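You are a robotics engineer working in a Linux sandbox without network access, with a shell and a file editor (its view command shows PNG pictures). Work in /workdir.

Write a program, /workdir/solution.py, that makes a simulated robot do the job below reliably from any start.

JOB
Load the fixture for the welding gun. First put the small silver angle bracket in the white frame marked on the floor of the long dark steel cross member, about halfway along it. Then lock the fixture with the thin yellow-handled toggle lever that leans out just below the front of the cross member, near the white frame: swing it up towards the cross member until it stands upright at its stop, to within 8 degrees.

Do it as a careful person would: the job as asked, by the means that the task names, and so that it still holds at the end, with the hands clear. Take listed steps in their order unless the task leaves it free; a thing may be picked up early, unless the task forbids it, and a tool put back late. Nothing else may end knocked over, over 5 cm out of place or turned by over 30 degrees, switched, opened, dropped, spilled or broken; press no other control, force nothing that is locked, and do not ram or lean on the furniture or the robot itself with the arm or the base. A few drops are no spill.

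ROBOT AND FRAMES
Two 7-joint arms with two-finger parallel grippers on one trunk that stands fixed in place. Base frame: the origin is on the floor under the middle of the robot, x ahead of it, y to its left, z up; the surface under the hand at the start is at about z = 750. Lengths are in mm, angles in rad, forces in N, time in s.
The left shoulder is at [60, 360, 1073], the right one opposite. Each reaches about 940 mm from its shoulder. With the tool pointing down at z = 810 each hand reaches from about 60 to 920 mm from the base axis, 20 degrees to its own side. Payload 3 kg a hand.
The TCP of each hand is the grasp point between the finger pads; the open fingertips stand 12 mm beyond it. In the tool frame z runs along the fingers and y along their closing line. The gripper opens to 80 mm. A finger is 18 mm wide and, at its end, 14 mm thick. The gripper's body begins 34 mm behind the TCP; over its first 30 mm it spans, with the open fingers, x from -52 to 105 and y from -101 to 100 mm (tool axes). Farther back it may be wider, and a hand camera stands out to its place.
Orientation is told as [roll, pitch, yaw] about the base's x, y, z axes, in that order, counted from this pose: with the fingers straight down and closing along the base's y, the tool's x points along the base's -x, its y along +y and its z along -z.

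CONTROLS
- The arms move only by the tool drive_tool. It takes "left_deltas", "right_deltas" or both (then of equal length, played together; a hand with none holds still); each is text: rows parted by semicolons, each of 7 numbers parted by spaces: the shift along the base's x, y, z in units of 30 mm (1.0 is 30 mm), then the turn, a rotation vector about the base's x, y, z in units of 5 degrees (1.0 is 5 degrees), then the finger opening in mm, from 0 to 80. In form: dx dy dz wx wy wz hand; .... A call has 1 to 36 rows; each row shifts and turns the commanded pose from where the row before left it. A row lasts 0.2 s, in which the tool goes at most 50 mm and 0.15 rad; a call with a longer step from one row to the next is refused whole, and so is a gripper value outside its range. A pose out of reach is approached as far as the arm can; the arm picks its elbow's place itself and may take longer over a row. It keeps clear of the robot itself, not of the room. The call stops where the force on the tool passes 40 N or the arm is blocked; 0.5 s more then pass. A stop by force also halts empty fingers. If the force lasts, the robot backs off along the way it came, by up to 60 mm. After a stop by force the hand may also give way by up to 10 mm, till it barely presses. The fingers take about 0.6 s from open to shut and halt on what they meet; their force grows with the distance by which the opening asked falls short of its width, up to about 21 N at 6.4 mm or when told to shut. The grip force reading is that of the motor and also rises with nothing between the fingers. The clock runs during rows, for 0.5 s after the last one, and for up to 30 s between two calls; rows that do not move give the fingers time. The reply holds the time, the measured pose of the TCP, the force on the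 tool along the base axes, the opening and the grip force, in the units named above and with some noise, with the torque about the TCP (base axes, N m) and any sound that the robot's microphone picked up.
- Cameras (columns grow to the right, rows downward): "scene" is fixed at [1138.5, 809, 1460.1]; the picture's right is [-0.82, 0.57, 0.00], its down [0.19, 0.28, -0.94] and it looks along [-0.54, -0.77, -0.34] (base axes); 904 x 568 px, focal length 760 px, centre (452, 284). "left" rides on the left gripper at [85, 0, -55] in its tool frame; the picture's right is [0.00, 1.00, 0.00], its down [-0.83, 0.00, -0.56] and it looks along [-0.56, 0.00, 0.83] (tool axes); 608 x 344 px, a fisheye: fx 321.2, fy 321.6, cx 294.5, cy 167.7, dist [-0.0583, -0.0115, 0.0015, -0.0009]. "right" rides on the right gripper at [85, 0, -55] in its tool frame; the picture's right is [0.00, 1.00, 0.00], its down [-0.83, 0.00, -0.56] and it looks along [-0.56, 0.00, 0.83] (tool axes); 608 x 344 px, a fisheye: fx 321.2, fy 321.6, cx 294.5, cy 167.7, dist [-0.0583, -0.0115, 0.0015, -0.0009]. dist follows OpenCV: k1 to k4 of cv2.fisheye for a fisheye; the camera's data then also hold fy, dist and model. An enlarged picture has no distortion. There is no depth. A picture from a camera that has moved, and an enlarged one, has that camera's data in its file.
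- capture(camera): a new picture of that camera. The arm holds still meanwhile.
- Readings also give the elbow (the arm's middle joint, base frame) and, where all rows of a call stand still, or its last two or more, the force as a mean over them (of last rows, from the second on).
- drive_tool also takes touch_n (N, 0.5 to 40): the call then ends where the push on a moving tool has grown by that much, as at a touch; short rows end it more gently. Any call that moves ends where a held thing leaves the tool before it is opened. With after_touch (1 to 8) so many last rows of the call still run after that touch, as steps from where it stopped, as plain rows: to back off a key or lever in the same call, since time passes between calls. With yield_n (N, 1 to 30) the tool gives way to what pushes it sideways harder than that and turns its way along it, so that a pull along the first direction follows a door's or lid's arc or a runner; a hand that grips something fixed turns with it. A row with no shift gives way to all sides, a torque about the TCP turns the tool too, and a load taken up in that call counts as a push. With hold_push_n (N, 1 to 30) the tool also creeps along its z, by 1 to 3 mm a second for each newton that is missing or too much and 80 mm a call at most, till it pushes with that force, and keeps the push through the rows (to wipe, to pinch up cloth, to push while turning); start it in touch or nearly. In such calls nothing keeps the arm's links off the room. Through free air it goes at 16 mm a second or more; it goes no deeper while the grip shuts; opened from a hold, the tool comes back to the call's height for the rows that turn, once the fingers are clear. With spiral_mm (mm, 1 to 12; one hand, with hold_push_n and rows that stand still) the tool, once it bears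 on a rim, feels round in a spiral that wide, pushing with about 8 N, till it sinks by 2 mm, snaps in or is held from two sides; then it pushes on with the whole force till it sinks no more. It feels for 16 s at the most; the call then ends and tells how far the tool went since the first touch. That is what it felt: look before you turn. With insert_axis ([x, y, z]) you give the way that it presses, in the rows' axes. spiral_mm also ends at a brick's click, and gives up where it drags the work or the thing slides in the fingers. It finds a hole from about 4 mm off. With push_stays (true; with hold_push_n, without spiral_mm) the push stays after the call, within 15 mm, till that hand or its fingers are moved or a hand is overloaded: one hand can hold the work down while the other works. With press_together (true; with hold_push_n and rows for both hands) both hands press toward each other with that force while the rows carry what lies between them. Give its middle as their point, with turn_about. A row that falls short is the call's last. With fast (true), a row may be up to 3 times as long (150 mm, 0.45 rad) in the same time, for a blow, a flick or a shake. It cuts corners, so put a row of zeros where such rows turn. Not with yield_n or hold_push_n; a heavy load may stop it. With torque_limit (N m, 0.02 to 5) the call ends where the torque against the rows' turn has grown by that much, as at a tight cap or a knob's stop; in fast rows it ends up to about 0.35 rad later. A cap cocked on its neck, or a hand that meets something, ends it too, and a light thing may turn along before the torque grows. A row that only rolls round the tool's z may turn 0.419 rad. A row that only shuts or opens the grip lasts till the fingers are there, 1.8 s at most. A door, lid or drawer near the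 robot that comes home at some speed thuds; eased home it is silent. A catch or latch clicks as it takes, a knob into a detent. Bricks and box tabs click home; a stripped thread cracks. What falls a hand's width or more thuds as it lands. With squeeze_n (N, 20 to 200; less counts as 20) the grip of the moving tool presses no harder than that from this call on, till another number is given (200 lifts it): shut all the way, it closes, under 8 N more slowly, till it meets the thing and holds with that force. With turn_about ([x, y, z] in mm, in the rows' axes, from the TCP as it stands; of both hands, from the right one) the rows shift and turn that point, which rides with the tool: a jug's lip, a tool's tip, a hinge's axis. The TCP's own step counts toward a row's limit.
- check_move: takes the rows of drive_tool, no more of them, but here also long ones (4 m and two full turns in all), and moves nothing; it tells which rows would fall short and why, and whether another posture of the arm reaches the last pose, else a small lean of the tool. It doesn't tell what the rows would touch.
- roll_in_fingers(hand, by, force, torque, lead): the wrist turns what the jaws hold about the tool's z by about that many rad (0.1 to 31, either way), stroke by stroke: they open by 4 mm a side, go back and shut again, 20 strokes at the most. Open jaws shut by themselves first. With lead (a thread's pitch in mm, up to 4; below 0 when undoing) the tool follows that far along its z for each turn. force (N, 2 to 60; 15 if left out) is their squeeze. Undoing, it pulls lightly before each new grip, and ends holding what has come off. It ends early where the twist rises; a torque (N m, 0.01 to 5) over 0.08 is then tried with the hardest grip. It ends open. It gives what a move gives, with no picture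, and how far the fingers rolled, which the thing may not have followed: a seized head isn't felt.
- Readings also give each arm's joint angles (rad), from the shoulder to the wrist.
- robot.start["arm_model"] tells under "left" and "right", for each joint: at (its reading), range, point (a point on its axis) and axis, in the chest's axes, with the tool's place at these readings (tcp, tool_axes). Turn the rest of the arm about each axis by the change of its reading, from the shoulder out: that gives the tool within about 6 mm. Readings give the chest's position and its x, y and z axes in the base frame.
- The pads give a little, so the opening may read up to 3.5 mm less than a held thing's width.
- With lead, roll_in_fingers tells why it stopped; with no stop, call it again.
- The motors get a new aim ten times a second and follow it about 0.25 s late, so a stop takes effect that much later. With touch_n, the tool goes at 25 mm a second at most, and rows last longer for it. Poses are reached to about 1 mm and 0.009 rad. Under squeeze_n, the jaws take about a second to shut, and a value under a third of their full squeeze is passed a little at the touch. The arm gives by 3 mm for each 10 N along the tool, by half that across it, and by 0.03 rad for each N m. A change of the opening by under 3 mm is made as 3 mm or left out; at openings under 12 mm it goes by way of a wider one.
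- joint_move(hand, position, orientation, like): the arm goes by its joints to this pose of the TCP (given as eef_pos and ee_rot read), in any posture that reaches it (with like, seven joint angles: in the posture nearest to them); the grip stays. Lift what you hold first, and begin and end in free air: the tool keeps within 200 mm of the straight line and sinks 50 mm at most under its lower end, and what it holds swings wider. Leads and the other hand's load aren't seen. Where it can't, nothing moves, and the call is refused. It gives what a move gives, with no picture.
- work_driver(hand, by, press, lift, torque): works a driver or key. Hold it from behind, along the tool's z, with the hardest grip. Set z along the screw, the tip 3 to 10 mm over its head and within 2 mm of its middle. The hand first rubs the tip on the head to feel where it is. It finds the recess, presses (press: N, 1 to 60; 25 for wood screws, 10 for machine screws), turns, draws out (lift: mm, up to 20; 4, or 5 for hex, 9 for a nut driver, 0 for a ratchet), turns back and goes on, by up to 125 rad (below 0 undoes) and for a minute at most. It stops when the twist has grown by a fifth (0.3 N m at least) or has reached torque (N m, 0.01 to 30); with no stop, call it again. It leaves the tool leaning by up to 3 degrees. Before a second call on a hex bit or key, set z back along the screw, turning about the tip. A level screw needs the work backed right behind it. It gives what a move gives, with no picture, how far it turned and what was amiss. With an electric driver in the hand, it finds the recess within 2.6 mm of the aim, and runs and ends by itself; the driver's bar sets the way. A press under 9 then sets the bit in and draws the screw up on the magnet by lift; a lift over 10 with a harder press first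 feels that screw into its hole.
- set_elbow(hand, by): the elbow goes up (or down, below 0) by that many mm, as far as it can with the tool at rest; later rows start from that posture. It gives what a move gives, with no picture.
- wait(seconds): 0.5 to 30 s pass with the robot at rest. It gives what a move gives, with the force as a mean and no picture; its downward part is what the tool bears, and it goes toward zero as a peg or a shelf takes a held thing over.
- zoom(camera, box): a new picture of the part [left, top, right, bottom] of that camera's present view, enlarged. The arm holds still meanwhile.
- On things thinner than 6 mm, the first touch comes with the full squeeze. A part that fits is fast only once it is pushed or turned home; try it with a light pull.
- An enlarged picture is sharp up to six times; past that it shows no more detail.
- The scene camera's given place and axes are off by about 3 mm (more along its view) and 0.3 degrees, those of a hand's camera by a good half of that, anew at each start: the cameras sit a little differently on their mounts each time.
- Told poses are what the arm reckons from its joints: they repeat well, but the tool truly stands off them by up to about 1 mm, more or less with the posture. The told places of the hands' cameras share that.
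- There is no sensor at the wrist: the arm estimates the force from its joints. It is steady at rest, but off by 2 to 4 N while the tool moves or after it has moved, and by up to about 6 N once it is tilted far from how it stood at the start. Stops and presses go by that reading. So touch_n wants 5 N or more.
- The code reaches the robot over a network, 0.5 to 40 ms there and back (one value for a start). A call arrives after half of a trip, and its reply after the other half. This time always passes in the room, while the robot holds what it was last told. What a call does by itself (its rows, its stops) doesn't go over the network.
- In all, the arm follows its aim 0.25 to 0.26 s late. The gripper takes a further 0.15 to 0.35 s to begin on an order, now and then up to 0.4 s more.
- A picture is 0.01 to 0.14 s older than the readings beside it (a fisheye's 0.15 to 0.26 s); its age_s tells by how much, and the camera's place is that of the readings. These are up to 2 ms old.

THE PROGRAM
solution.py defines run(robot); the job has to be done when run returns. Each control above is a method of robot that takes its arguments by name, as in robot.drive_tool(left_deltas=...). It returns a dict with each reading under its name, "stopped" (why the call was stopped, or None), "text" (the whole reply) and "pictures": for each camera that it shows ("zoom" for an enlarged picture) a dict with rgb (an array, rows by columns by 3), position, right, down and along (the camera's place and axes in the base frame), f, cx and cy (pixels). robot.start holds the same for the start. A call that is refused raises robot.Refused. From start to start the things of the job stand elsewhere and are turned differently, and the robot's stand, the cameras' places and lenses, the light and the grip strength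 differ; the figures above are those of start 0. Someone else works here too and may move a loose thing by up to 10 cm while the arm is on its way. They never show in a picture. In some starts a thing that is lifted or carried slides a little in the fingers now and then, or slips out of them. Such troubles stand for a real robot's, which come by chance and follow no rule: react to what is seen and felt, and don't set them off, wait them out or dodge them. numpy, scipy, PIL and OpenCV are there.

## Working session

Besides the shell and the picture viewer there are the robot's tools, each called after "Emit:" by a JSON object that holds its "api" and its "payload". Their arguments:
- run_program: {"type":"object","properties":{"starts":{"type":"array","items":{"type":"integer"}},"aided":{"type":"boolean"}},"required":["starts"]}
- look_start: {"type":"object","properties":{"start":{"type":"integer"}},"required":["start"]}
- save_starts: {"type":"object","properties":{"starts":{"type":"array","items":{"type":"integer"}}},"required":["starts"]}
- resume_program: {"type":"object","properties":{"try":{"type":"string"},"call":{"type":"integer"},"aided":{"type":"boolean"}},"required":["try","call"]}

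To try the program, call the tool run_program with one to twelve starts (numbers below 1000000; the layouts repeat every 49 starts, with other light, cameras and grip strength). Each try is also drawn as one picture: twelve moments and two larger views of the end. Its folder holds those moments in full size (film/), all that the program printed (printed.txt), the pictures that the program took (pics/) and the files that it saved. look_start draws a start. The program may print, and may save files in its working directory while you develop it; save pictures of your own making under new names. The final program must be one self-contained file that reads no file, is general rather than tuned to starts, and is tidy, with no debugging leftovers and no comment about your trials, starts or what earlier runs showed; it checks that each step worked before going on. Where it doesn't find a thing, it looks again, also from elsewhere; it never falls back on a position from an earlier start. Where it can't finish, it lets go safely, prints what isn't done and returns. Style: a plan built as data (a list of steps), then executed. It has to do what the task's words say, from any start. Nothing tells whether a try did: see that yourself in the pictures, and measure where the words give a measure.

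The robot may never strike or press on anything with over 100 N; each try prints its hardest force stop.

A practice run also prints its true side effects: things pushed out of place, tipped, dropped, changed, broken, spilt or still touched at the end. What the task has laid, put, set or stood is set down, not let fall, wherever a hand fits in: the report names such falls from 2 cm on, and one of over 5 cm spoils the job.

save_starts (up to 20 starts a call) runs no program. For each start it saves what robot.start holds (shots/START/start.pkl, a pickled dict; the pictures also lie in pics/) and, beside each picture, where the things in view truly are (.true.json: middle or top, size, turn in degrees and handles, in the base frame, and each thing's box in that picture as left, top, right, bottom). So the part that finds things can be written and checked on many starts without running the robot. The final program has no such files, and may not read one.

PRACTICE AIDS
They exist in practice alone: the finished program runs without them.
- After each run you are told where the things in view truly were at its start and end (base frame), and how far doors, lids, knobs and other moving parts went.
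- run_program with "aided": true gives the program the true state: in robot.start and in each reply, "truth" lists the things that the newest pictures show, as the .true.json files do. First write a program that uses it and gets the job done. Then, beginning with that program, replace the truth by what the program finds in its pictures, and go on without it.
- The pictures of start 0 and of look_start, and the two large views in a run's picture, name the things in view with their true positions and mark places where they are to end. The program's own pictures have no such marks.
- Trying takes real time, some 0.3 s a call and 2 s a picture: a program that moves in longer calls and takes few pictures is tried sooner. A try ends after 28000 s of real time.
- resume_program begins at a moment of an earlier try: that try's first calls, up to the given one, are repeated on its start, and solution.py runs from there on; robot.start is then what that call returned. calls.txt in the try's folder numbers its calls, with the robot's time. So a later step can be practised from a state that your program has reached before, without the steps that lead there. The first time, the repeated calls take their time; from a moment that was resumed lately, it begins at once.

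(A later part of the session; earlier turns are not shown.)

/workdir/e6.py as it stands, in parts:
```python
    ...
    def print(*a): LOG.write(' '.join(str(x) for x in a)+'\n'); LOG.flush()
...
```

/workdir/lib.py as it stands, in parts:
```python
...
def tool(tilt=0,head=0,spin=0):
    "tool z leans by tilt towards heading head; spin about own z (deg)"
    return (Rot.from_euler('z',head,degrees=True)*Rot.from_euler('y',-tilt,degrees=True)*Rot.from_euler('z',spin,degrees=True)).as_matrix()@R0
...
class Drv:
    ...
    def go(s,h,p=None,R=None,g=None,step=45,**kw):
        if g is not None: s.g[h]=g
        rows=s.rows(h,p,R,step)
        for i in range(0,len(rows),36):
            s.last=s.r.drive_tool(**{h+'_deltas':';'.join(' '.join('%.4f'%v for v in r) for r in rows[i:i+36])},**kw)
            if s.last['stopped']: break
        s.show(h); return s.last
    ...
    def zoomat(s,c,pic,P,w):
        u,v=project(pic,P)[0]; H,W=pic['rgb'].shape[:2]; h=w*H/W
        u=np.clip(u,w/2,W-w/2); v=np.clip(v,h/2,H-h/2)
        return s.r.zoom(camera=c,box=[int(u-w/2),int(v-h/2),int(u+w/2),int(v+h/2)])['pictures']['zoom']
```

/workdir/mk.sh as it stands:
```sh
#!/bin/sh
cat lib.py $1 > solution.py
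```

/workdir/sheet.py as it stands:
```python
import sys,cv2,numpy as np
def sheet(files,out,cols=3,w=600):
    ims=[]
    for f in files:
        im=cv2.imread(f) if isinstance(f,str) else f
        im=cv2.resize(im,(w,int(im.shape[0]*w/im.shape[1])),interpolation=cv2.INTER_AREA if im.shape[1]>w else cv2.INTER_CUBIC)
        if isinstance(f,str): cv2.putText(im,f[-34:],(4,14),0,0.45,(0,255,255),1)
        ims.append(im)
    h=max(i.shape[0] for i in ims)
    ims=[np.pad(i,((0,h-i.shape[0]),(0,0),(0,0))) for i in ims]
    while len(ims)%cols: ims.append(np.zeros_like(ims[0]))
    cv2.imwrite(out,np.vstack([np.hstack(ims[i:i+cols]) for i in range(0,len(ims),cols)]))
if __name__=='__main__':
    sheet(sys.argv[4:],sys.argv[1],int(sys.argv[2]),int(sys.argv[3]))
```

```bash
cd /workdir && ls runs/011_start6 runs/011_start6/* | head -60; cat runs/011_start6/log.txt; echo ----; cat runs/011_start4/log.txt; echo ---; cat runs/011_start5/log.txt
```

```text
runs/011_start6/calls.txt
runs/011_start6/data.pkl
runs/011_start6/film.png
runs/011_start6/log.txt
runs/011_start6/printed.txt
runs/011_start6/solution.py

runs/011_start6:
calls.txt
data.pkl
film
film.png
log.txt
pics
printed.txt
solution.py

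runs/011_start6/film:
00_0s.png
01_5s.png
02_5s.png
03_12s.png
04_17s.png
05_17s.png
06_22s.png
07_22s.png
08_28s.png
09_34s.png
10_34s.png
11_36s.png

runs/011_start6/pics:
000_left.json
000_left.png
000_right.json
000_right.png
000_scene.json
000_scene.png
005_left.json
005_left.png
009_left.json
009_left.png
010_zoom.json
010_zoom.png
012_left.json
012_left.png
013_zoom.json
013_zoom.png
015_left.json
015_left.png
016_zoom.json
016_zoom.png
023_left.json
023_left.png
024_zoom.json
024_zoom.png
029_left.json
029_left.png
030_zoom.json
030_zoom.png
start t 0.0 tcp [ 419.  244. 1352.] o 80.1 ([320.0, -78.0, 775.0], -90.0, 0, [99.0, -322.0, 578.0])  
survey t 8.0 tcp [ 399.  130. 1150.] o 75.9 ([320.0, -78.0, 775.0], -90.0, 0, [-259.0, 204.0, 286.0])  
44.5 54.0 [ 982.04841754 1087.55596937]
stage t 9.8 tcp [500. 131. 950.] o 75.9 ([320.0, -78.0, 775.0], -90.0, 0, [-253.0, 207.0, -1.0])  
look t 11.9 tcp [321. -79. 902.] o 75.9 ([320.0, -78.0, 775.0], -90.0, 0, [-89.0, -1.0, 90.0])  
look t 13.0 tcp [331. -79. 837.] o 75.9 ([336.0, -127.0, 775.0], -96.0, 0, [-40.0, 48.0, 47.0])  
look t 14.0 tcp [ 346. -128.  836.] o 75.9 ([341.0, -142.0, 775.0], -96.0, 0, [-46.0, 14.0, 41.0])  
at t 15.7 tcp [ 353. -129.  792.] o 75.9 ([343.0, -141.0, 775.0], -93.0, 0, [-19.0, 13.0, 6.0])  
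[0.579, 0.632, 0.576, 2.169, -1.784, 0.911, -0.696][238.0, 190.0, 1287.0] t 15.7 tcp [ 353. -129.  792.] o 75.9 ([343.0, -141.0, 775.0], -93.0, 0, [-19.0, 13.0, 6.0])  
shut t 17.8 tcp [ 354. -129.  792.] o 0.0 ([367.0, -162.0, 784.0], -38.0, 42, [6.0, 32.0, 17.0])  
lift t 18.7 tcp [ 353. -128.  851.] o 0.0 ([367.0, -162.0, 784.0], -38.0, 42, [-34.0, 32.0, 60.0])  
mid1 t 20.7 tcp [500. 130. 951.] o 0.0 ([367.0, -162.0, 784.0], -38.0, 42, [-211.0, 292.0, 25.0])  
[0.103, -0.04, 0.342, 2.538, -1.845, 0.307, -0.951] t 20.7 tcp [500. 130. 951.] o 0.0 ([367.0, -162.0, 784.0], -38.0, 42, [-211.0, 292.0, 25.0])  
mid2 t 22.5 tcp [ 560.  176. 1180.] o 0.0 ([367.0, -162.0, 784.0], -38.0, 42, [-414.0, 339.0, 146.0])  
over t 24.7 tcp [ 912.  220. 1178.] o 0.0 ([367.0, -162.0, 784.0], -38.0, 42, [-641.0, 378.0, -212.0])  
hover t 26.9 tcp [ 982.  220. 1095.] o 0.0 ([367.0, -162.0, 784.0], -38.0, 42, [-608.0, 384.0, -321.0])  
down t 28.4 tcp [ 982.  220. 1086.] o 0.0 ([367.0, -162.0, 784.0], -38.0, 42, [-609.0, 377.0, -320.0])  
open t 30.4 tcp [ 982.  220. 1086.] o 72.0 ([367.0, -162.0, 784.0], -38.0, 42, [-609.0, 377.0, -320.0])  
placed t 31.3 tcp [ 967.  219. 1138.] o 72.0 ([367.0, -162.0, 784.0], -38.0, 42, [-638.0, 383.0, -278.0])  
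lost t 36.2 tcp [ 401.  129. 1150.] o 72.0 ([367.0, -162.0, 784.0], -38.0, 42, [-212.0, 291.0, 301.0])  
----
start t 0.0 tcp [ 481.  348. 1373.] o 79.9 ([320.0, 193.0, 775.0], -90.0, 0, [161.0, -156.0, 598.0])  
survey t 8.2 tcp [ 400.  130. 1150.] o 76.0 ([320.0, 193.0, 775.0], -90.0, 0, [-255.0, -68.0, 285.0])  
44.5 50.5 [ 984.10889378 1085.48338136]
stage t 9.8 tcp [500. 130. 950.] o 76.0 ([320.0, 193.0, 775.0], -90.0, 0, [-251.0, -64.0, -2.0])  
look t 11.3 tcp [321. 194. 902.] o 76.0 ([320.0, 193.0, 775.0], -90.0, 0, [-89.0, 1.0, 90.0])  
look t 12.2 tcp [330. 193. 836.] o 76.0 ([320.0, 193.0, 775.0], -90.0, 0, [-50.0, 0.0, 37.0])  
look t 13.0 tcp [332. 192. 836.] o 76.0 ([320.0, 193.0, 775.0], -90.0, 0, [-51.0, -0.0, 36.0])  
at t 14.7 tcp [338. 193. 792.] o 76.0 ([320.0, 193.0, 775.0], -90.0, 0, [-24.0, 0.0, -1.0])  
[0.127, 0.164, 0.511, 2.897, -2.374, 0.745, -0.19][177.2, 304.1, 1372.9] t 14.7 tcp [338. 193. 792.] o 76.0 ([320.0, 193.0, 775.0], -90.0, 0, [-24.0, 0.0, -1.0])  
shut t 17.0 tcp [338. 193. 792.] o 49.7 ([320.0, 193.0, 775.0], -90.0, 0, [-25.0, 0.0, -1.0])  
lift t 18.0 tcp [337. 193. 852.] o 17.3 ([335.0, 190.0, 775.0], -105.0, 0, [-55.0, 3.0, 54.0]) stopped in row 2 (left hand): the held thing left the tool; the commanded pose is now the measured one 
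mid1 t 19.5 tcp [501. 130. 950.] o 0.0 ([335.0, 190.0, 775.0], -105.0, 0, [-241.0, -60.0, 10.0])  
[0.005, -0.037, 0.436, 2.534, -1.824, 0.302, -0.97] t 19.5 tcp [501. 130. 950.] o 0.0 ([335.0, 190.0, 775.0], -105.0, 0, [-241.0, -60.0, 10.0])  
mid2 t 21.3 tcp [ 560.  216. 1180.] o 0.0 ([335.0, 190.0, 775.0], -105.0, 0, [-446.0, 26.0, 127.0])  
over t 23.5 tcp [ 912.  269. 1175.] o 0.0 ([335.0, 190.0, 775.0], -105.0, 0, [-676.0, 79.0, -191.0])  
hover t 25.8 tcp [ 984.  270. 1092.] o 0.0 ([335.0, 190.0, 775.0], -105.0, 0, [-655.0, 76.0, -304.0])  
down t 27.1 tcp [ 985.  271. 1086.] o 0.0 ([335.0, 190.0, 775.0], -105.0, 0, [-654.0, 81.0, -302.0])  
open t 29.1 tcp [ 985.  271. 1085.] o 72.0 ([335.0, 190.0, 775.0], -105.0, 0, [-654.0, 81.0, -302.0])  
placed t 30.1 tcp [ 968.  270. 1135.] o 72.0 ([335.0, 190.0, 775.0], -105.0, 0, [-680.0, 81.0, -261.0])  
lost t 34.2 tcp [ 400.  130. 1150.] o 72.0 ([335.0, 190.0, 775.0], -105.0, 0, [-244.0, -61.0, 292.0])  
---
start t 0.0 tcp [ 425.  233. 1394.] o 80.0 ([320.0, 27.0, 775.0], -90.0, 0, [105.0, -207.0, 619.0])  
survey t 8.2 tcp [ 399.  129. 1149.] o 76.0 ([320.0, 27.0, 775.0], -90.0, 0, [-258.0, 98.0, 283.0])  
44.5 54.0 [ 982.04841754 1087.55596937]
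stage t 9.9 tcp [500. 131. 950.] o 76.0 ([320.0, 27.0, 775.0], -90.0, 0, [-252.0, 103.0, -2.0])  
look t 11.5 tcp [321.  27. 902.] o 76.0 ([320.0, 27.0, 775.0], -90.0, 0, [-90.0, -0.0, 90.0])  
look t 12.4 tcp [332.  27. 837.] o 76.0 ([341.0, 78.0, 775.0], -74.0, 0, [-37.0, -51.0, 51.0])  
look t 13.6 tcp [351.  81. 836.] o 76.0 ([341.0, 81.0, 775.0], -75.0, 0, [-50.0, -3.0, 37.0])  
at t 15.1 tcp [358.  84. 790.] o 76.0 ([341.0, 81.0, 775.0], -75.0, 0, [-23.0, -2.0, -1.0])  
[0.311, 0.361, 0.592, 2.615, -1.772, 0.901, -0.361][213.0, 263.0, 1345.0] t 15.1 tcp [358.  84. 790.] o 76.0 ([341.0, 81.0, 775.0], -75.0, 0, [-23.0, -2.0, -1.0])  
shut t 17.4 tcp [358.  84. 790.] o 49.3 ([341.0, 80.0, 775.0], -76.0, 0, [-23.0, -1.0, -1.0])  
lift t 18.3 tcp [357.  83. 851.] o 49.3 ([340.0, 79.0, 836.0], -76.0, 0, [-23.0, -1.0, -2.0])  
mid1 t 19.6 tcp [450. 114. 916.] o 0.0 ([467.0, 72.0, 775.0], 125.0, 90, [-89.0, 44.0, 110.0]) stopped in row 3 (left hand): the held thing left the tool; the commanded pose is now the measured one 
[0.115, -0.038, 0.485, 2.628, -1.754, 0.466, -0.82] t 19.6 tcp [450. 114. 916.] o 0.0 ([467.0, 72.0, 775.0], 125.0, 90, [-89.0, 44.0, 110.0]) stopped in row 3 (left hand): the held thing left the tool; the commanded pose is now the measured one 
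mid2 t 21.7 tcp [ 560.  176. 1180.] o 0.0 ([467.0, 72.0, 775.0], 125.0, 90, [-352.0, 105.0, 221.0])  
over t 23.9 tcp [ 912.  220. 1176.] o 0.0 ([467.0, 72.0, 775.0], 125.0, 90, [-587.0, 146.0, -122.0])  
hover t 26.3 tcp [ 982.  220. 1093.] o 0.0 ([467.0, 72.0, 775.0], 125.0, 90, [-559.0, 148.0, -232.0])  
down t 27.4 tcp [ 982.  220. 1088.] o 0.0 ([467.0, 72.0, 775.0], 125.0, 90, [-555.0, 147.0, -235.0])  
open t 29.5 tcp [ 982.  220. 1088.] o 72.2 ([467.0, 72.0, 775.0], 125.0, 90, [-557.0, 145.0, -232.0])  
placed t 30.4 tcp [ 967.  220. 1137.] o 72.2 ([467.0, 72.0, 775.0], 125.0, 90, [-587.0, 150.0, -189.0])  
lost t 35.3 tcp [ 401.  131. 1150.] o 72.2 ([467.0, 72.0, 775.0], 125.0, 90, [-131.0, 59.0, 357.0])  
```

View /workdir/runs/011_start6/film.png

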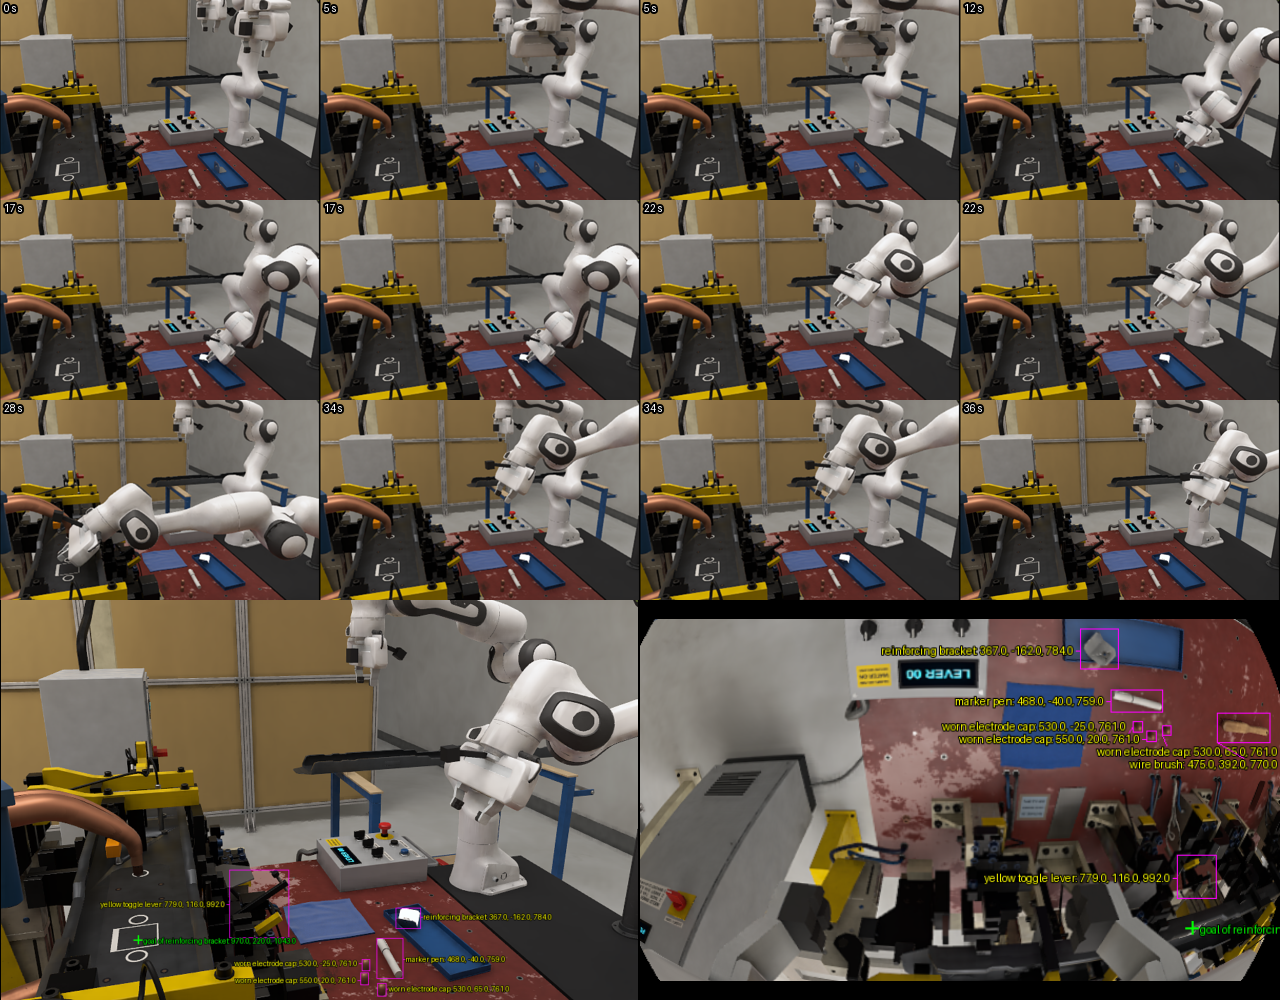

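```bash
cd /workdir && cat > t6.py <<'E'
from lib import *
from sheet import sheet
import sys
D=pickle.load(open(sys.argv[1]+'/data.pkl','rb'))
ims=[]
for d in D:
    im=d['pic']['rgb'][:,:,::-1].copy(); cv2.putText(im,d['tag'],(4,20),0,0.7,(0,255,255),2); ims.append(im)
sheet(ims,'v/a.png',3,608)
sheet([d['zoom']['rgb'][:,:,::-1].copy() for d in D if d['zoom'] is not None],'v/b.png',4,456)
E
python t6.py runs/011_start5; cat runs/011_start5/calls.txt | cut -c1-120 | head -30
```

```text
1 2.4 s drive_tool
2 5.3 s drive_tool
3 8.2 s drive_tool
4 8.2 s capture
5 9.9 s drive_tool
6 11.5 s drive_tool
7 11.5 s capture
8 11.5 s zoom
9 12.4 s drive_tool
10 12.5 s capture
11 12.5 s zoom
12 13.6 s drive_tool
13 13.6 s capture
14 13.6 s zoom
15 14.3 s drive_tool
16 15.1 s drive_tool
17 16.7 s drive_tool
18 17.4 s drive_tool
19 18.3 s drive_tool
20 18.3 s capture
21 18.4 s zoom
22 19.6 s drive_tool
23 21.7 s drive_tool
24 23.9 s drive_tool
25 23.9 s capture
26 24.0 s zoom
27 25.3 s drive_tool
28 26.3 s drive_tool
29 26.3 s capture
30 26.3 s zoom
```

View /workdir/v/a.png

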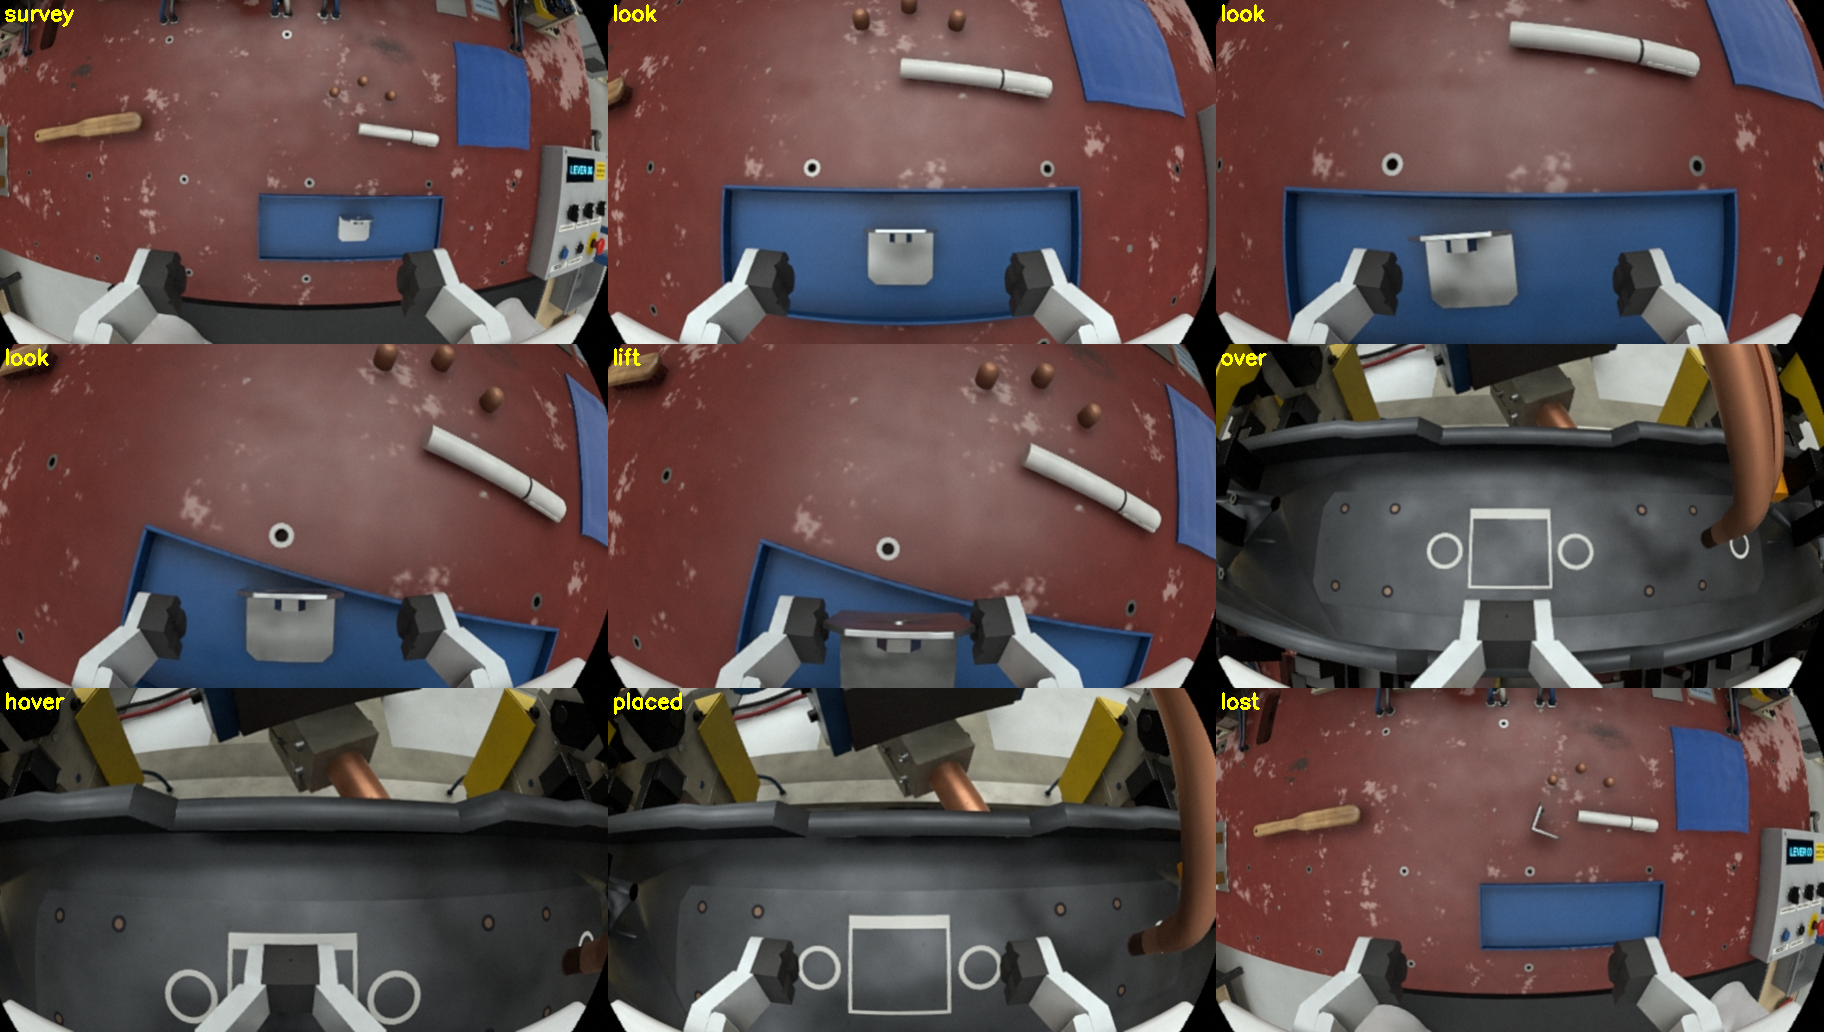

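View /workdir/v/b.png

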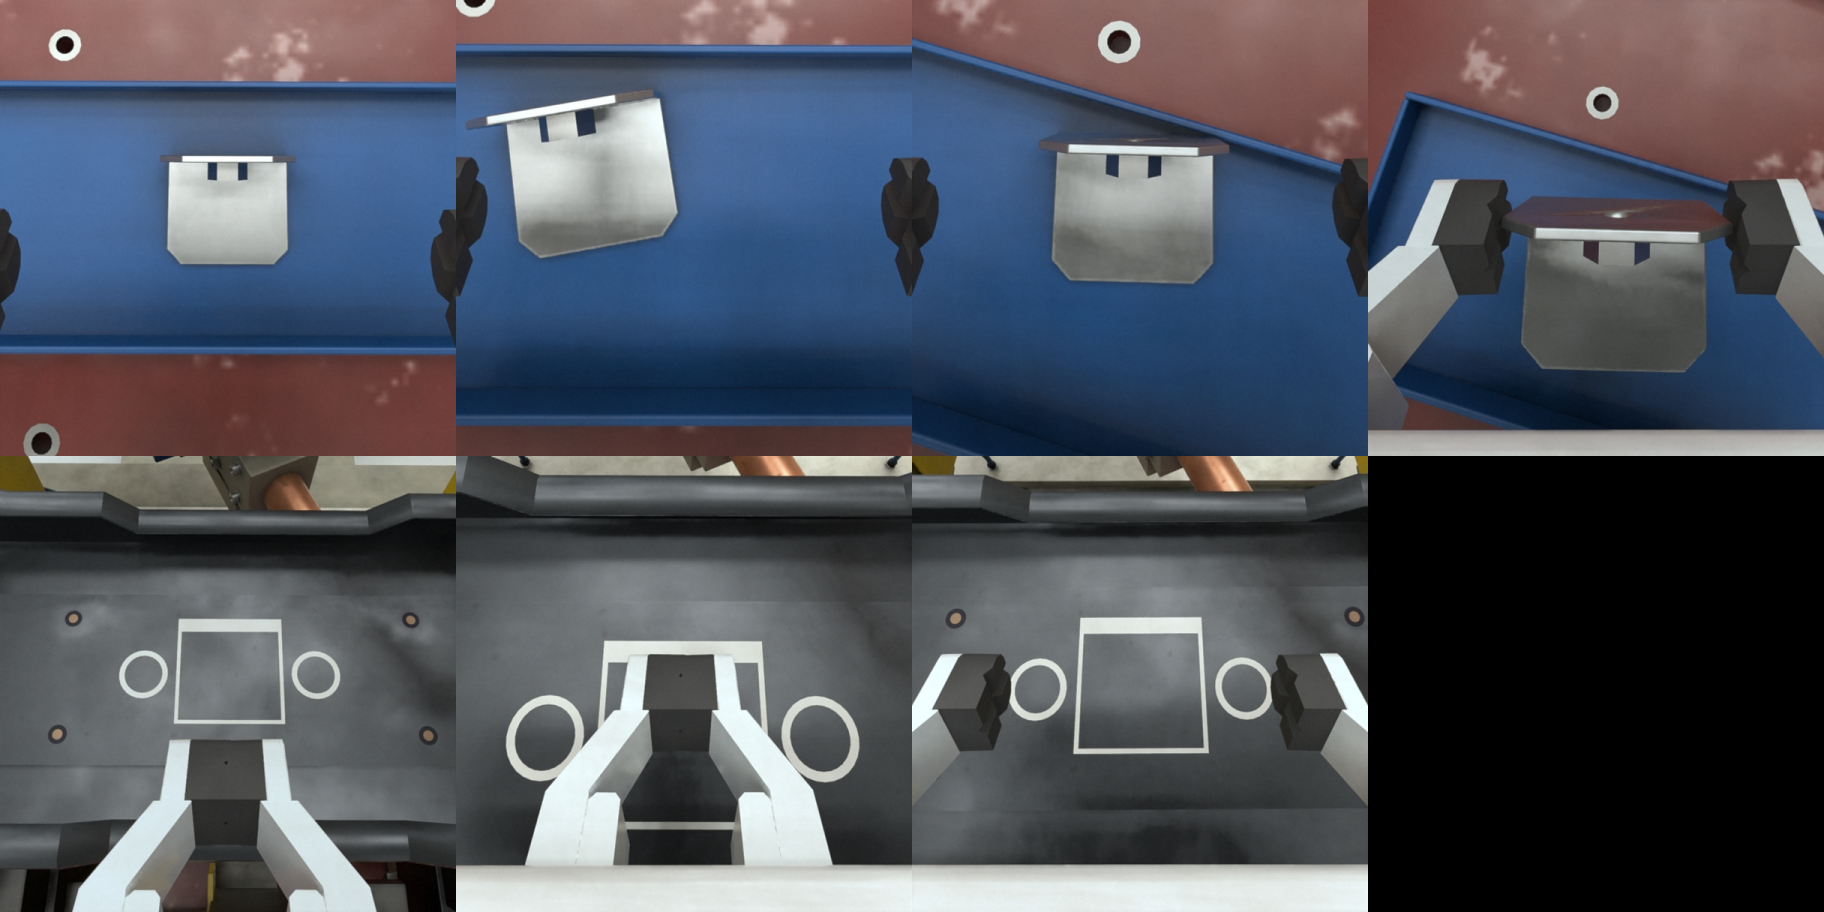

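```bash
cd /workdir && cat runs/011_start5/printed.txt | head; python - <<'E'
import pickle,json
D=pickle.load(open('runs/011_start5/data.pkl','rb'))
for t in D[-1]['truth']: print(t)
S=pickle.load(open('shots/0/start.pkl','rb'))
print(S.keys()); print(S['arm_model']['left']['range']); print({k:v for k,v in D[1]['zoom'].items() if k!='rgb'})
E
nproc
```

```text
{'name': 'reinforcing bracket', 'centre': [467.0, 72.0, 775.0], 'size': [50.0, 44.0, 44.0], 'yaw': 125.0, 'tilt': 90, 'foot_top_z': [750.0, 800.0]}
{'name': 'white frame in the cross member', 'top': [970.0, 220.0, 1043.0], 'size': [62.0, 56.0], 'yaw': -90.0}
{'name': 'yellow toggle lever', 'centre': [779.0, 116.0, 992.0], 'handles': [[761.0, 116.0, 977.0]], 'moves': 'turns', 'axis': [0.0, -1.0, 0.0], 'pivot': [804.0, 116.0, 952.0], 'now': 60.0, 'shut_open': [0.0, 60.0]}
{'name': 'worn electrode cap', 'centre': [530.0, 65.0, 761.0], 'size': [16.0, 16.0, 22.0], 'yaw': -90.0, 'tilt': 0, 'foot_top_z': [750.0, 772.0]}
{'name': 'blue bracket tray', 'centre': [320.0, 27.0, 759.0], 'size': [300.0, 104.0, 18.0], 'yaw': -90.0, 'tilt': 0, 'foot_top_z': [750.0, 768.0]}
{'name': 'worn electrode cap', 'centre': [550.0, 20.0, 761.0], 'size': [16.0, 16.0, 22.0], 'yaw': -90.0, 'tilt': 0, 'foot_top_z': [750.0, 772.0]}
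{'name': 'marker pen', 'centre': [468.0, -40.0, 759.0], 'size': [135.0, 20.0, 18.0], 'yaw': -95.0, 'tilt': 0, 'foot_top_z': [750.0, 768.0]}
{'name': 'worn electrode cap', 'centre': [530.0, -25.0, 761.0], 'size': [16.0, 16.0, 22.0], 'yaw': -90.0, 'tilt': 0, 'foot_top_z': [750.0, 772.0]}
dict_keys(['stopped', 'text', 't', 'left_eef_pos', 'left_ee_rot', 'left_ft_force', 'left_moment', 'left_opening', 'left_grip_force', 'left_joint angles', 'left_elbow', 'right_eef_pos', 'right_ee_rot', 'right_ft_force', 'right_moment', 'right_opening', 'right_grip_force', 'right_joint angles', 'right_elbow', 'chest position', 'chest axes', 'pictures', 'arm_model'])
[[-2.86234, 2.86234], [-1.72788, 1.72788], [-2.86234, 2.86234], [0.10472, 3.03687], [-2.86234, 2.86234], [-0.57596, 3.12414], [-3.64774, 2.07694]]
{'position': array([ 342.6,   26.6, 1001.4]), 'right': array([-6.0e-04, -1.0e+00,  1.4e-03]), 'down': array([-9.835e-01,  2.000e-04, -1.808e-01]), 'along': array([ 0.1808, -0.0015, -0.9835]), 'f': 762.4, 'cx': 308.4, 'cy': 60.6, 'age_s': 0.181}
2
```

```bash
cd /workdir && mkdir -p src && cat > src/a_core.py <<'E'
"""Load the welding fixture: set the angle bracket in the white frame, then lock the toggle lever.

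Lengths are in mm and angles in degrees. A pose is a 4 x 4 matrix in the base frame.
"""
from collections import namedtuple

import cv2
import numpy as np
from scipy.spatial.transform import Rotation

# ---------------------------------------------------------------- geometry

X, Y, Z = np.eye(3)


def shift(x=0.0, y=0.0, z=0.0):
    pose = np.eye(4)
    pose[:3, 3] = x, y, z
    return pose


def turn(axis, angle):
    pose = np.eye(4)
    pose[:3, :3] = Rotation.from_rotvec(np.radians(angle) * np.asarray(axis, float)).as_matrix()
    return pose


def at(point, pose):
    """The pose with its origin put at the point."""
    pose = pose.copy()
    pose[:3, 3] = point
    return pose


def carry(pose, points):
    return np.asarray(points, float) @ pose[:3, :3].T + pose[:3, 3]


def inverse(pose):
    return np.linalg.inv(pose)


def heading(pose):
    return np.degrees(np.arctan2(-pose[0, 1], pose[1, 1]))


def gap(a, b):
    """Distance and angle between two poses."""
    angle = Rotation.from_matrix(a[:3, :3] @ b[:3, :3].T).magnitude()
    return np.linalg.norm(a[:3, 3] - b[:3, 3]), np.degrees(angle)


def unit(v):
    return v / (np.linalg.norm(v, axis=-1, keepdims=True) + 1e-9)


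class Shape:
    """Convex prisms and painted lines, with points spread along their edges."""

    def __init__(self, prisms=(), lines=(), spacing=2.5):
        self.solids, edges = [], list(lines)
        for base, rise in prisms:
            base, rise = np.array(base, float), np.array(rise, float)
            ahead = np.roll(base, -1, axis=0)
            edges += [*zip(base, ahead), *zip(base + rise, ahead + rise), *zip(base, base + rise)]
            normals = unit(np.vstack([np.cross(ahead - base, rise), rise, rise]))
            anchors = np.vstack([base, base[0], base[0] + rise])
            normals *= np.sign(np.sum(normals * (anchors - base.mean(0) - rise / 2), 1))[:, None]
            self.solids.append((normals, np.sum(normals * anchors, 1)))
        self.corners = np.array(edges, float).reshape(-1, 3)
        points, steps = [], []
        for a, b in np.array(edges, float):
            n = int(round(np.linalg.norm(b - a) / spacing))
            if n > 1:
                points += [a + (b - a) * (i + 0.5) / n for i in range(n)]
                steps += [(b - a) / n] * n
        self.points, self.steps = np.array(points), np.array(steps)

    def hides(self, points, eye):
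        """Which points lie behind a solid as seen from the eye, all in the shape's own frame."""
        hidden = np.zeros(len(points), bool)
        for normals, offsets in self.solids:
            rate = (eye - points) @ normals.T + 1e-9
            crossing = (offsets - 0.1 - points @ normals.T) / rate
            enter = np.where(rate < 0, crossing, 0).max(1)
            hidden |= enter < np.where(rate > 0, crossing, 1).min(1)
        return hidden


def box(xs, ys, zs):
    base = [(xs[0], ys[0]), (xs[1], ys[0]), (xs[1], ys[1]), (xs[0], ys[1])]
    return [(x, y, zs[0]) for x, y in base], (0, 0, zs[1] - zs[0])


def loop(points):
    return list(zip(points, np.roll(points, -1, axis=0)))


def circle(radius, corners):
    angles = np.linspace(0, 2 * np.pi, corners, endpoint=False)
    return radius * np.c_[np.cos(angles), np.sin(angles)]
E
cat > t7.py <<'E'
from lib import *
D=pickle.load(open('runs/011_start5/data.pkl','rb'))
D2=pickle.load(open('runs/011_start1/data.pkl','rb'))
ims=[]
for d in (D2[2],D2[4],D2[7]):
    print(d['tag'],[t for t in d['truth'] if t['name'].startswith('reinf')],d['zoom']['position'])
    ims.append(d['zoom']['rgb'][:,:,::-1])
cv2.imwrite('v/a.png',np.hstack(ims))
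E
python t7.py
```

```text
look [{'name': 'reinforcing bracket', 'centre': [320.0, 245.0, 775.0], 'size': [50.0, 44.0, 44.0], 'yaw': -90.0, 'tilt': 0, 'foot_top_z': [753.0, 797.0]}] [352.  243.2 936.5]
lift [{'name': 'reinforcing bracket', 'centre': [320.0, 245.0, 834.0], 'size': [50.0, 44.0, 44.0], 'yaw': -90.0, 'tilt': 0, 'foot_top_z': [812.0, 856.0]}] [358.1 244.6 950.5]
placed [{'name': 'reinforcing bracket', 'centre': [969.0, 320.0, 1065.0], 'size': [50.0, 44.0, 44.0], 'yaw': -90.0, 'tilt': 0, 'foot_top_z': [1043.0, 1087.0]}] [ 984.1  319.1 1235.3]
```

View /workdir/v/a.png

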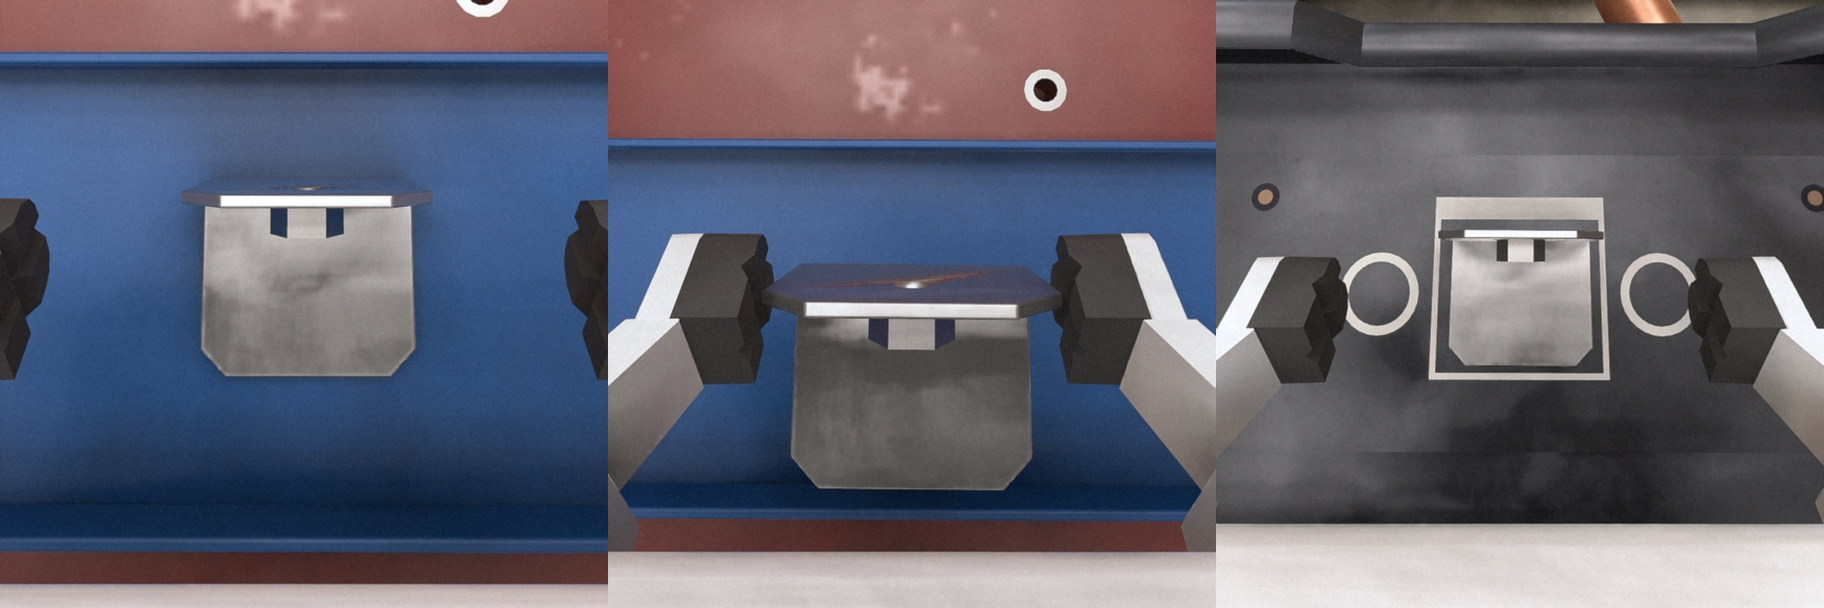

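```bash
cd /workdir && cat > e7.py <<'E'
def run(robot):
    LOG=open('log.txt','w')
    def print(*a): LOG.write(' '.join(str(x) for x in a)+'\n'); LOG.flush()
    d=Drv(robot); d.show=lambda h:None; data=[]; h='left'
    rng=np.random.default_rng(int(robot.start['left_eef_pos'][0]*10))
    def T(n):
        l=[t for t in d.last['truth'] if t['name'].startswith(n)]
        return l[0] if l else None
    def snap(P=None,w=200):
        r=robot.capture(camera=h); pic=r['pictures'][h]; d.last={**d.last,'truth':r['truth']}
        if P is None: P=T('reinf')['centre']
        w=int(np.clip(321*130/np.linalg.norm(np.array(P)-pic['position']),102,300))
        return dict(pic=pic,zoom=d.zoomat(h,pic,P,w),tcp=d.pose(h))
    def eye(b,off):
        t=34+np.degrees(np.arctan2(-off[0],off[2])); R=tool(t,0,180)
        d.go(h,b+off-R@[85,0,-55],R)
    d.go('right',[380,-450,1330])
    d.go(h,[500,200,1300],tool(0,-90),g=80)
    Fy=T('white')['top'][1]
    tray=None
    for k in range(15):
        d.go(h,[400,130,1150],tool(30,0,-179)); 
        r=robot.capture(camera=h); d.last={**d.last,'truth':r['truth']}
        if T('reinf') is None: print('gone'); break
        t=T('reinf'); b=np.array(t['centre']); V=[snap(b)]
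        if tray is None: tray=np.array(T('blue br')['centre'])
        for off in ([0,110,190],[-10,0,200],[-40,-110,190]):
            eye(b,np.array(off)); V.append(snap())
            t=T('reinf'); b=np.array(t['centre']); V[-1]['truth']=t
        data.append(dict(truth=t,views=V,all=d.last['truth'])); pickle.dump(data,open('data.pkl','wb'))
        print(k,t['centre'],t['yaw'],t['tilt'],t['foot_top_z'])
        for tries in range(3):
            yaw=(t['yaw']+90+45*tries+90)%180-90
            R=tool(0,yaw,180)
            d.go(h,b+[0,0,90],R,g=80); d.go(h,b+[0,0,6],R,touch_n=8,step=5); d.go(h,g=0); d.go(h)
            d.go(h,d.pose(h)[0]+[0,0,70])
            if d.last[h+'_opening']>1.0: break
            d.go(h,g=80)
            r=robot.capture(camera=h); d.last={**d.last,'truth':r['truth']}
            if T('reinf'): t=T('reinf'); b=np.array(t['centre'])
        P=np.r_[tray[:2]+[rng.uniform(0,50),rng.uniform(-40,40)],0] if k%3==2 else np.array([rng.uniform(460,520),Fy-50+rng.uniform(-20,20),0])
        P[2]=rng.uniform(850,900)
        R=Rot.from_euler('x',rng.uniform(-45,45),degrees=True).as_matrix()@tool(rng.uniform(-20,55),rng.uniform(-40,40),180)
        d.go(h,np.r_[P[:2],920]); d.go(h,P+[0,0,10],R); d.go(h,g=80); d.go(h); d.go(h,d.pose(h)[0]+[0,0,60])
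E
./mk.sh e7.py
```

```text
(no output)
```

Emit:
{"api": "run_program", "payload": {"starts": [9,12], "aided": true}}

```text
start 9: the program ran to its end; ended at 571 s after 473 calls; force stops 1, the hardest at 40 N; side effects: bracket was dropped, not set down; reinforcing bracket was let fall 10 cm into its place; picture: runs/012_start9/film.png
truly, at the start (base frame, mm): reinforcing bracket middle [320.0, 24.0, 775.0], turned -90.0 degrees; white frame in the cross member top [970.0, 220.0, 1043.0], turned -90.0 degrees; yellow toggle lever middle [779.0, 116.0, 992.0], turned to 60.0 degrees (shut 0.0, open 60.0)
truly, at the end (base frame, mm): reinforcing bracket middle [415.0, -1.0, 772.0], turned -38.0 degrees; white frame in the cross member top [970.0, 220.0, 1043.0], turned -90.0 degrees; yellow toggle lever middle [779.0, 116.0, 992.0], turned to 60.0 degrees (shut 0.0, open 60.0); blue bracket tray middle [320.0, 24.0, 759.0], turned -90.0 degrees; marker pen middle [506.0, -45.0, 758.0], turned -96.0 degrees; worn electrode cap middle [530.0, 65.0, 761.0], turned -90.0 degrees; worn electrode cap middle [530.0, -25.0, 761.0], turned -90.0 degrees; worn electrode cap middle [550.0, 20.0, 761.0], turned -90.0 degrees; shop rag middle [553.0, -247.0, 753.0], its own corners [[456.0, -153.0, 753.0], [457.0, -338.0, 753.0], [643.0, -338.0, 755.0], [643.0, -153.0, 753.0]], 100% lying open
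truly, parts that move: yellow toggle lever turns from 0 (shut) to 60 (open) degrees: 60 at the start, 60 to 60 on the way, 60 at the end; blue reset button slides from 0 (shut) to 4 (open) mm: -0 at the start, -0 to -0 on the way, -0 at the end; clamp switch turns from 0 (shut) to 60 (open) degrees: 0 at the start, 0 to 0 on the way, 0 at the end; zero count button slides from 0 (shut) to 4 (open) mm: -0 at the start, -0 to -0 on the way, -0 at the end; weld switch turns from 0 (shut) to 60 (open) degrees: 0 at the start, 0 to 0 on the way, 0 at the end

start 12: the program ran to its end; ended at 488 s after 578 calls; force stops 0; side effects: bracket was dropped, not set down; reinforcing bracket was let fall 14 cm into its place; picture: runs/012_start12/film.png
truly, at the start (base frame, mm): reinforcing bracket middle [320.0, -66.0, 775.0], turned -90.0 degrees; white frame in the cross member top [970.0, 220.0, 1043.0], turned -90.0 degrees; yellow toggle lever middle [779.0, 116.0, 992.0], turned to 60.0 degrees (shut 0.0, open 60.0)
truly, at the end (base frame, mm): reinforcing bracket middle [507.0, 120.0, 772.0], turned 180.0 degrees; white frame in the cross member top [970.0, 220.0, 1043.0], turned -90.0 degrees; yellow toggle lever middle [779.0, 116.0, 992.0], turned to 60.0 degrees (shut 0.0, open 60.0); blue bracket tray middle [320.0, -66.0, 759.0], turned -90.0 degrees; marker pen middle [468.0, -40.0, 759.0], turned -95.0 degrees; worn electrode cap middle [530.0, -25.0, 761.0], turned -90.0 degrees; worn electrode cap middle [550.0, 20.0, 761.0], turned -90.0 degrees; worn electrode cap middle [530.0, 65.0, 761.0], turned -90.0 degrees; shop rag middle [553.0, -247.0, 753.0], its own corners [[456.0, -153.0, 753.0], [457.0, -338.0, 753.0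], [643.0, -338.0, 755.0], [643.0, -153.0, 753.0]], 100% lying open; clamp switch middle [341.0, -430.0, 839.0], turned to 0.0 degrees (shut 0.0, open 60.0); blue reset button middle [255.0, -430.0, 834.0], slid to -0.0 (shut 0.0, open 4.0); weld switch middle [341.0, -505.0, 839.0], turned to 0.0 degrees (shut 0.0, open 60.0); zero count button middle [255.0, -505.0, 834.0], slid to -0.0 (shut 0.0, open 4.0)
truly, parts that move: yellow toggle lever turns from 0 (shut) to 60 (open) degrees: 60 at the start, 60 to 60 on the way, 60 at the end; blue reset button slides from 0 (shut) to 4 (open) mm: -0 at the start, -0 to -0 on the way, -0 at the end; clamp switch turns from 0 (shut) to 60 (open) degrees: 0 at the start, 0 to 0 on the way, 0 at the end; zero count button slides from 0 (shut) to 4 (open) mm: -0 at the start, -0 to -0 on the way, -0 at the end; weld switch turns from 0 (shut) to 60 (open) degrees: 0 at the start, 0 to 0 on the way, 0 at the end; red stop button slides from 0 (shut) to 8 (open) mm: 0 at the start, 0 to 0 on the way, 0 at the end; program dial turns from 0 (shut) to 90 (open) degrees: 0 at the start, 0 to 0 on the way, 0 at the end
```

```bash
cd /workdir && paste runs/012_start9/log.txt runs/012_start12/log.txt; cat > t8.py <<'E'
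from lib import *
from sheet import sheet
ims=[]
for s in (9,12):
    D=pickle.load(open(f'runs/012_start{s}/data.pkl','rb'))
    for k,d in enumerate(D):
        im=d['views'][1]['zoom']['rgb'][:,:,::-1].copy(); cv2.putText(im,f'{s}:{k}',(8,50),0,1.6,(0,255,255),3); ims.append(im)
sheet(ims,'v/a.png',8,230)
E
python t8.py
```

```text
0 [320.0, 24.0, 775.0] -90.0 0 [753.0, 797.0]	0 [320.0, -66.0, 775.0] -90.0 0 [753.0, 797.0]
1 [575.0, 112.0, 772.0] -115.0 90 [750.0, 794.0]	1 [507.0, 120.0, 772.0] 180.0 90 [750.0, 794.0]
2 [444.0, 233.0, 772.0] -121.0 0 [750.0, 794.0]	2 [507.0, 120.0, 772.0] 180.0 90 [750.0, 794.0]
3 [440.0, 7.0, 752.0] 13.0 135 [721.0, 783.0]	3 [507.0, 120.0, 772.0] 180.0 90 [750.0, 794.0]
4 [473.0, 219.0, 772.0] 149.0 90 [750.0, 794.0]	4 [507.0, 120.0, 772.0] 180.0 90 [750.0, 794.0]
5 [495.0, 103.0, 772.0] 143.0 90 [750.0, 794.0]	5 [507.0, 120.0, 772.0] 180.0 90 [750.0, 794.0]
6 [333.0, 59.0, 775.0] 142.0 90 [753.0, 797.0]	6 [507.0, 120.0, 772.0] 180.0 90 [750.0, 794.0]
7 [495.0, 162.0, 772.0] -147.0 90 [750.0, 794.0]	7 [507.0, 120.0, 772.0] 180.0 90 [750.0, 794.0]
8 [485.0, 166.0, 772.0] 140.0 90 [750.0, 794.0]	8 [507.0, 120.0, 772.0] 180.0 90 [750.0, 794.0]
9 [346.0, 12.0, 783.0] 173.0 90 [753.0, 813.0]	9 [507.0, 120.0, 772.0] 180.0 90 [750.0, 794.0]
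10 [510.0, 190.0, 772.0] 128.0 90 [750.0, 794.0]	10 [507.0, 120.0, 772.0] 180.0 90 [750.0, 794.0]
11 [532.0, 174.0, 772.0] 37.0 90 [750.0, 794.0]	11 [507.0, 120.0, 772.0] 180.0 90 [750.0, 794.0]
12 [402.0, 28.0, 780.0] -7.0 90 [750.0, 810.0]	12 [507.0, 120.0, 772.0] 180.0 90 [750.0, 794.0]
13 [546.0, 138.0, 772.0] -37.0 90 [750.0, 794.0]	13 [507.0, 120.0, 772.0] 180.0 90 [750.0, 794.0]
14 [503.0, 180.0, 772.0] 2.0 90 [750.0, 794.0]	14 [507.0, 120.0, 772.0] 180.0 90 [750.0, 794.0]
```

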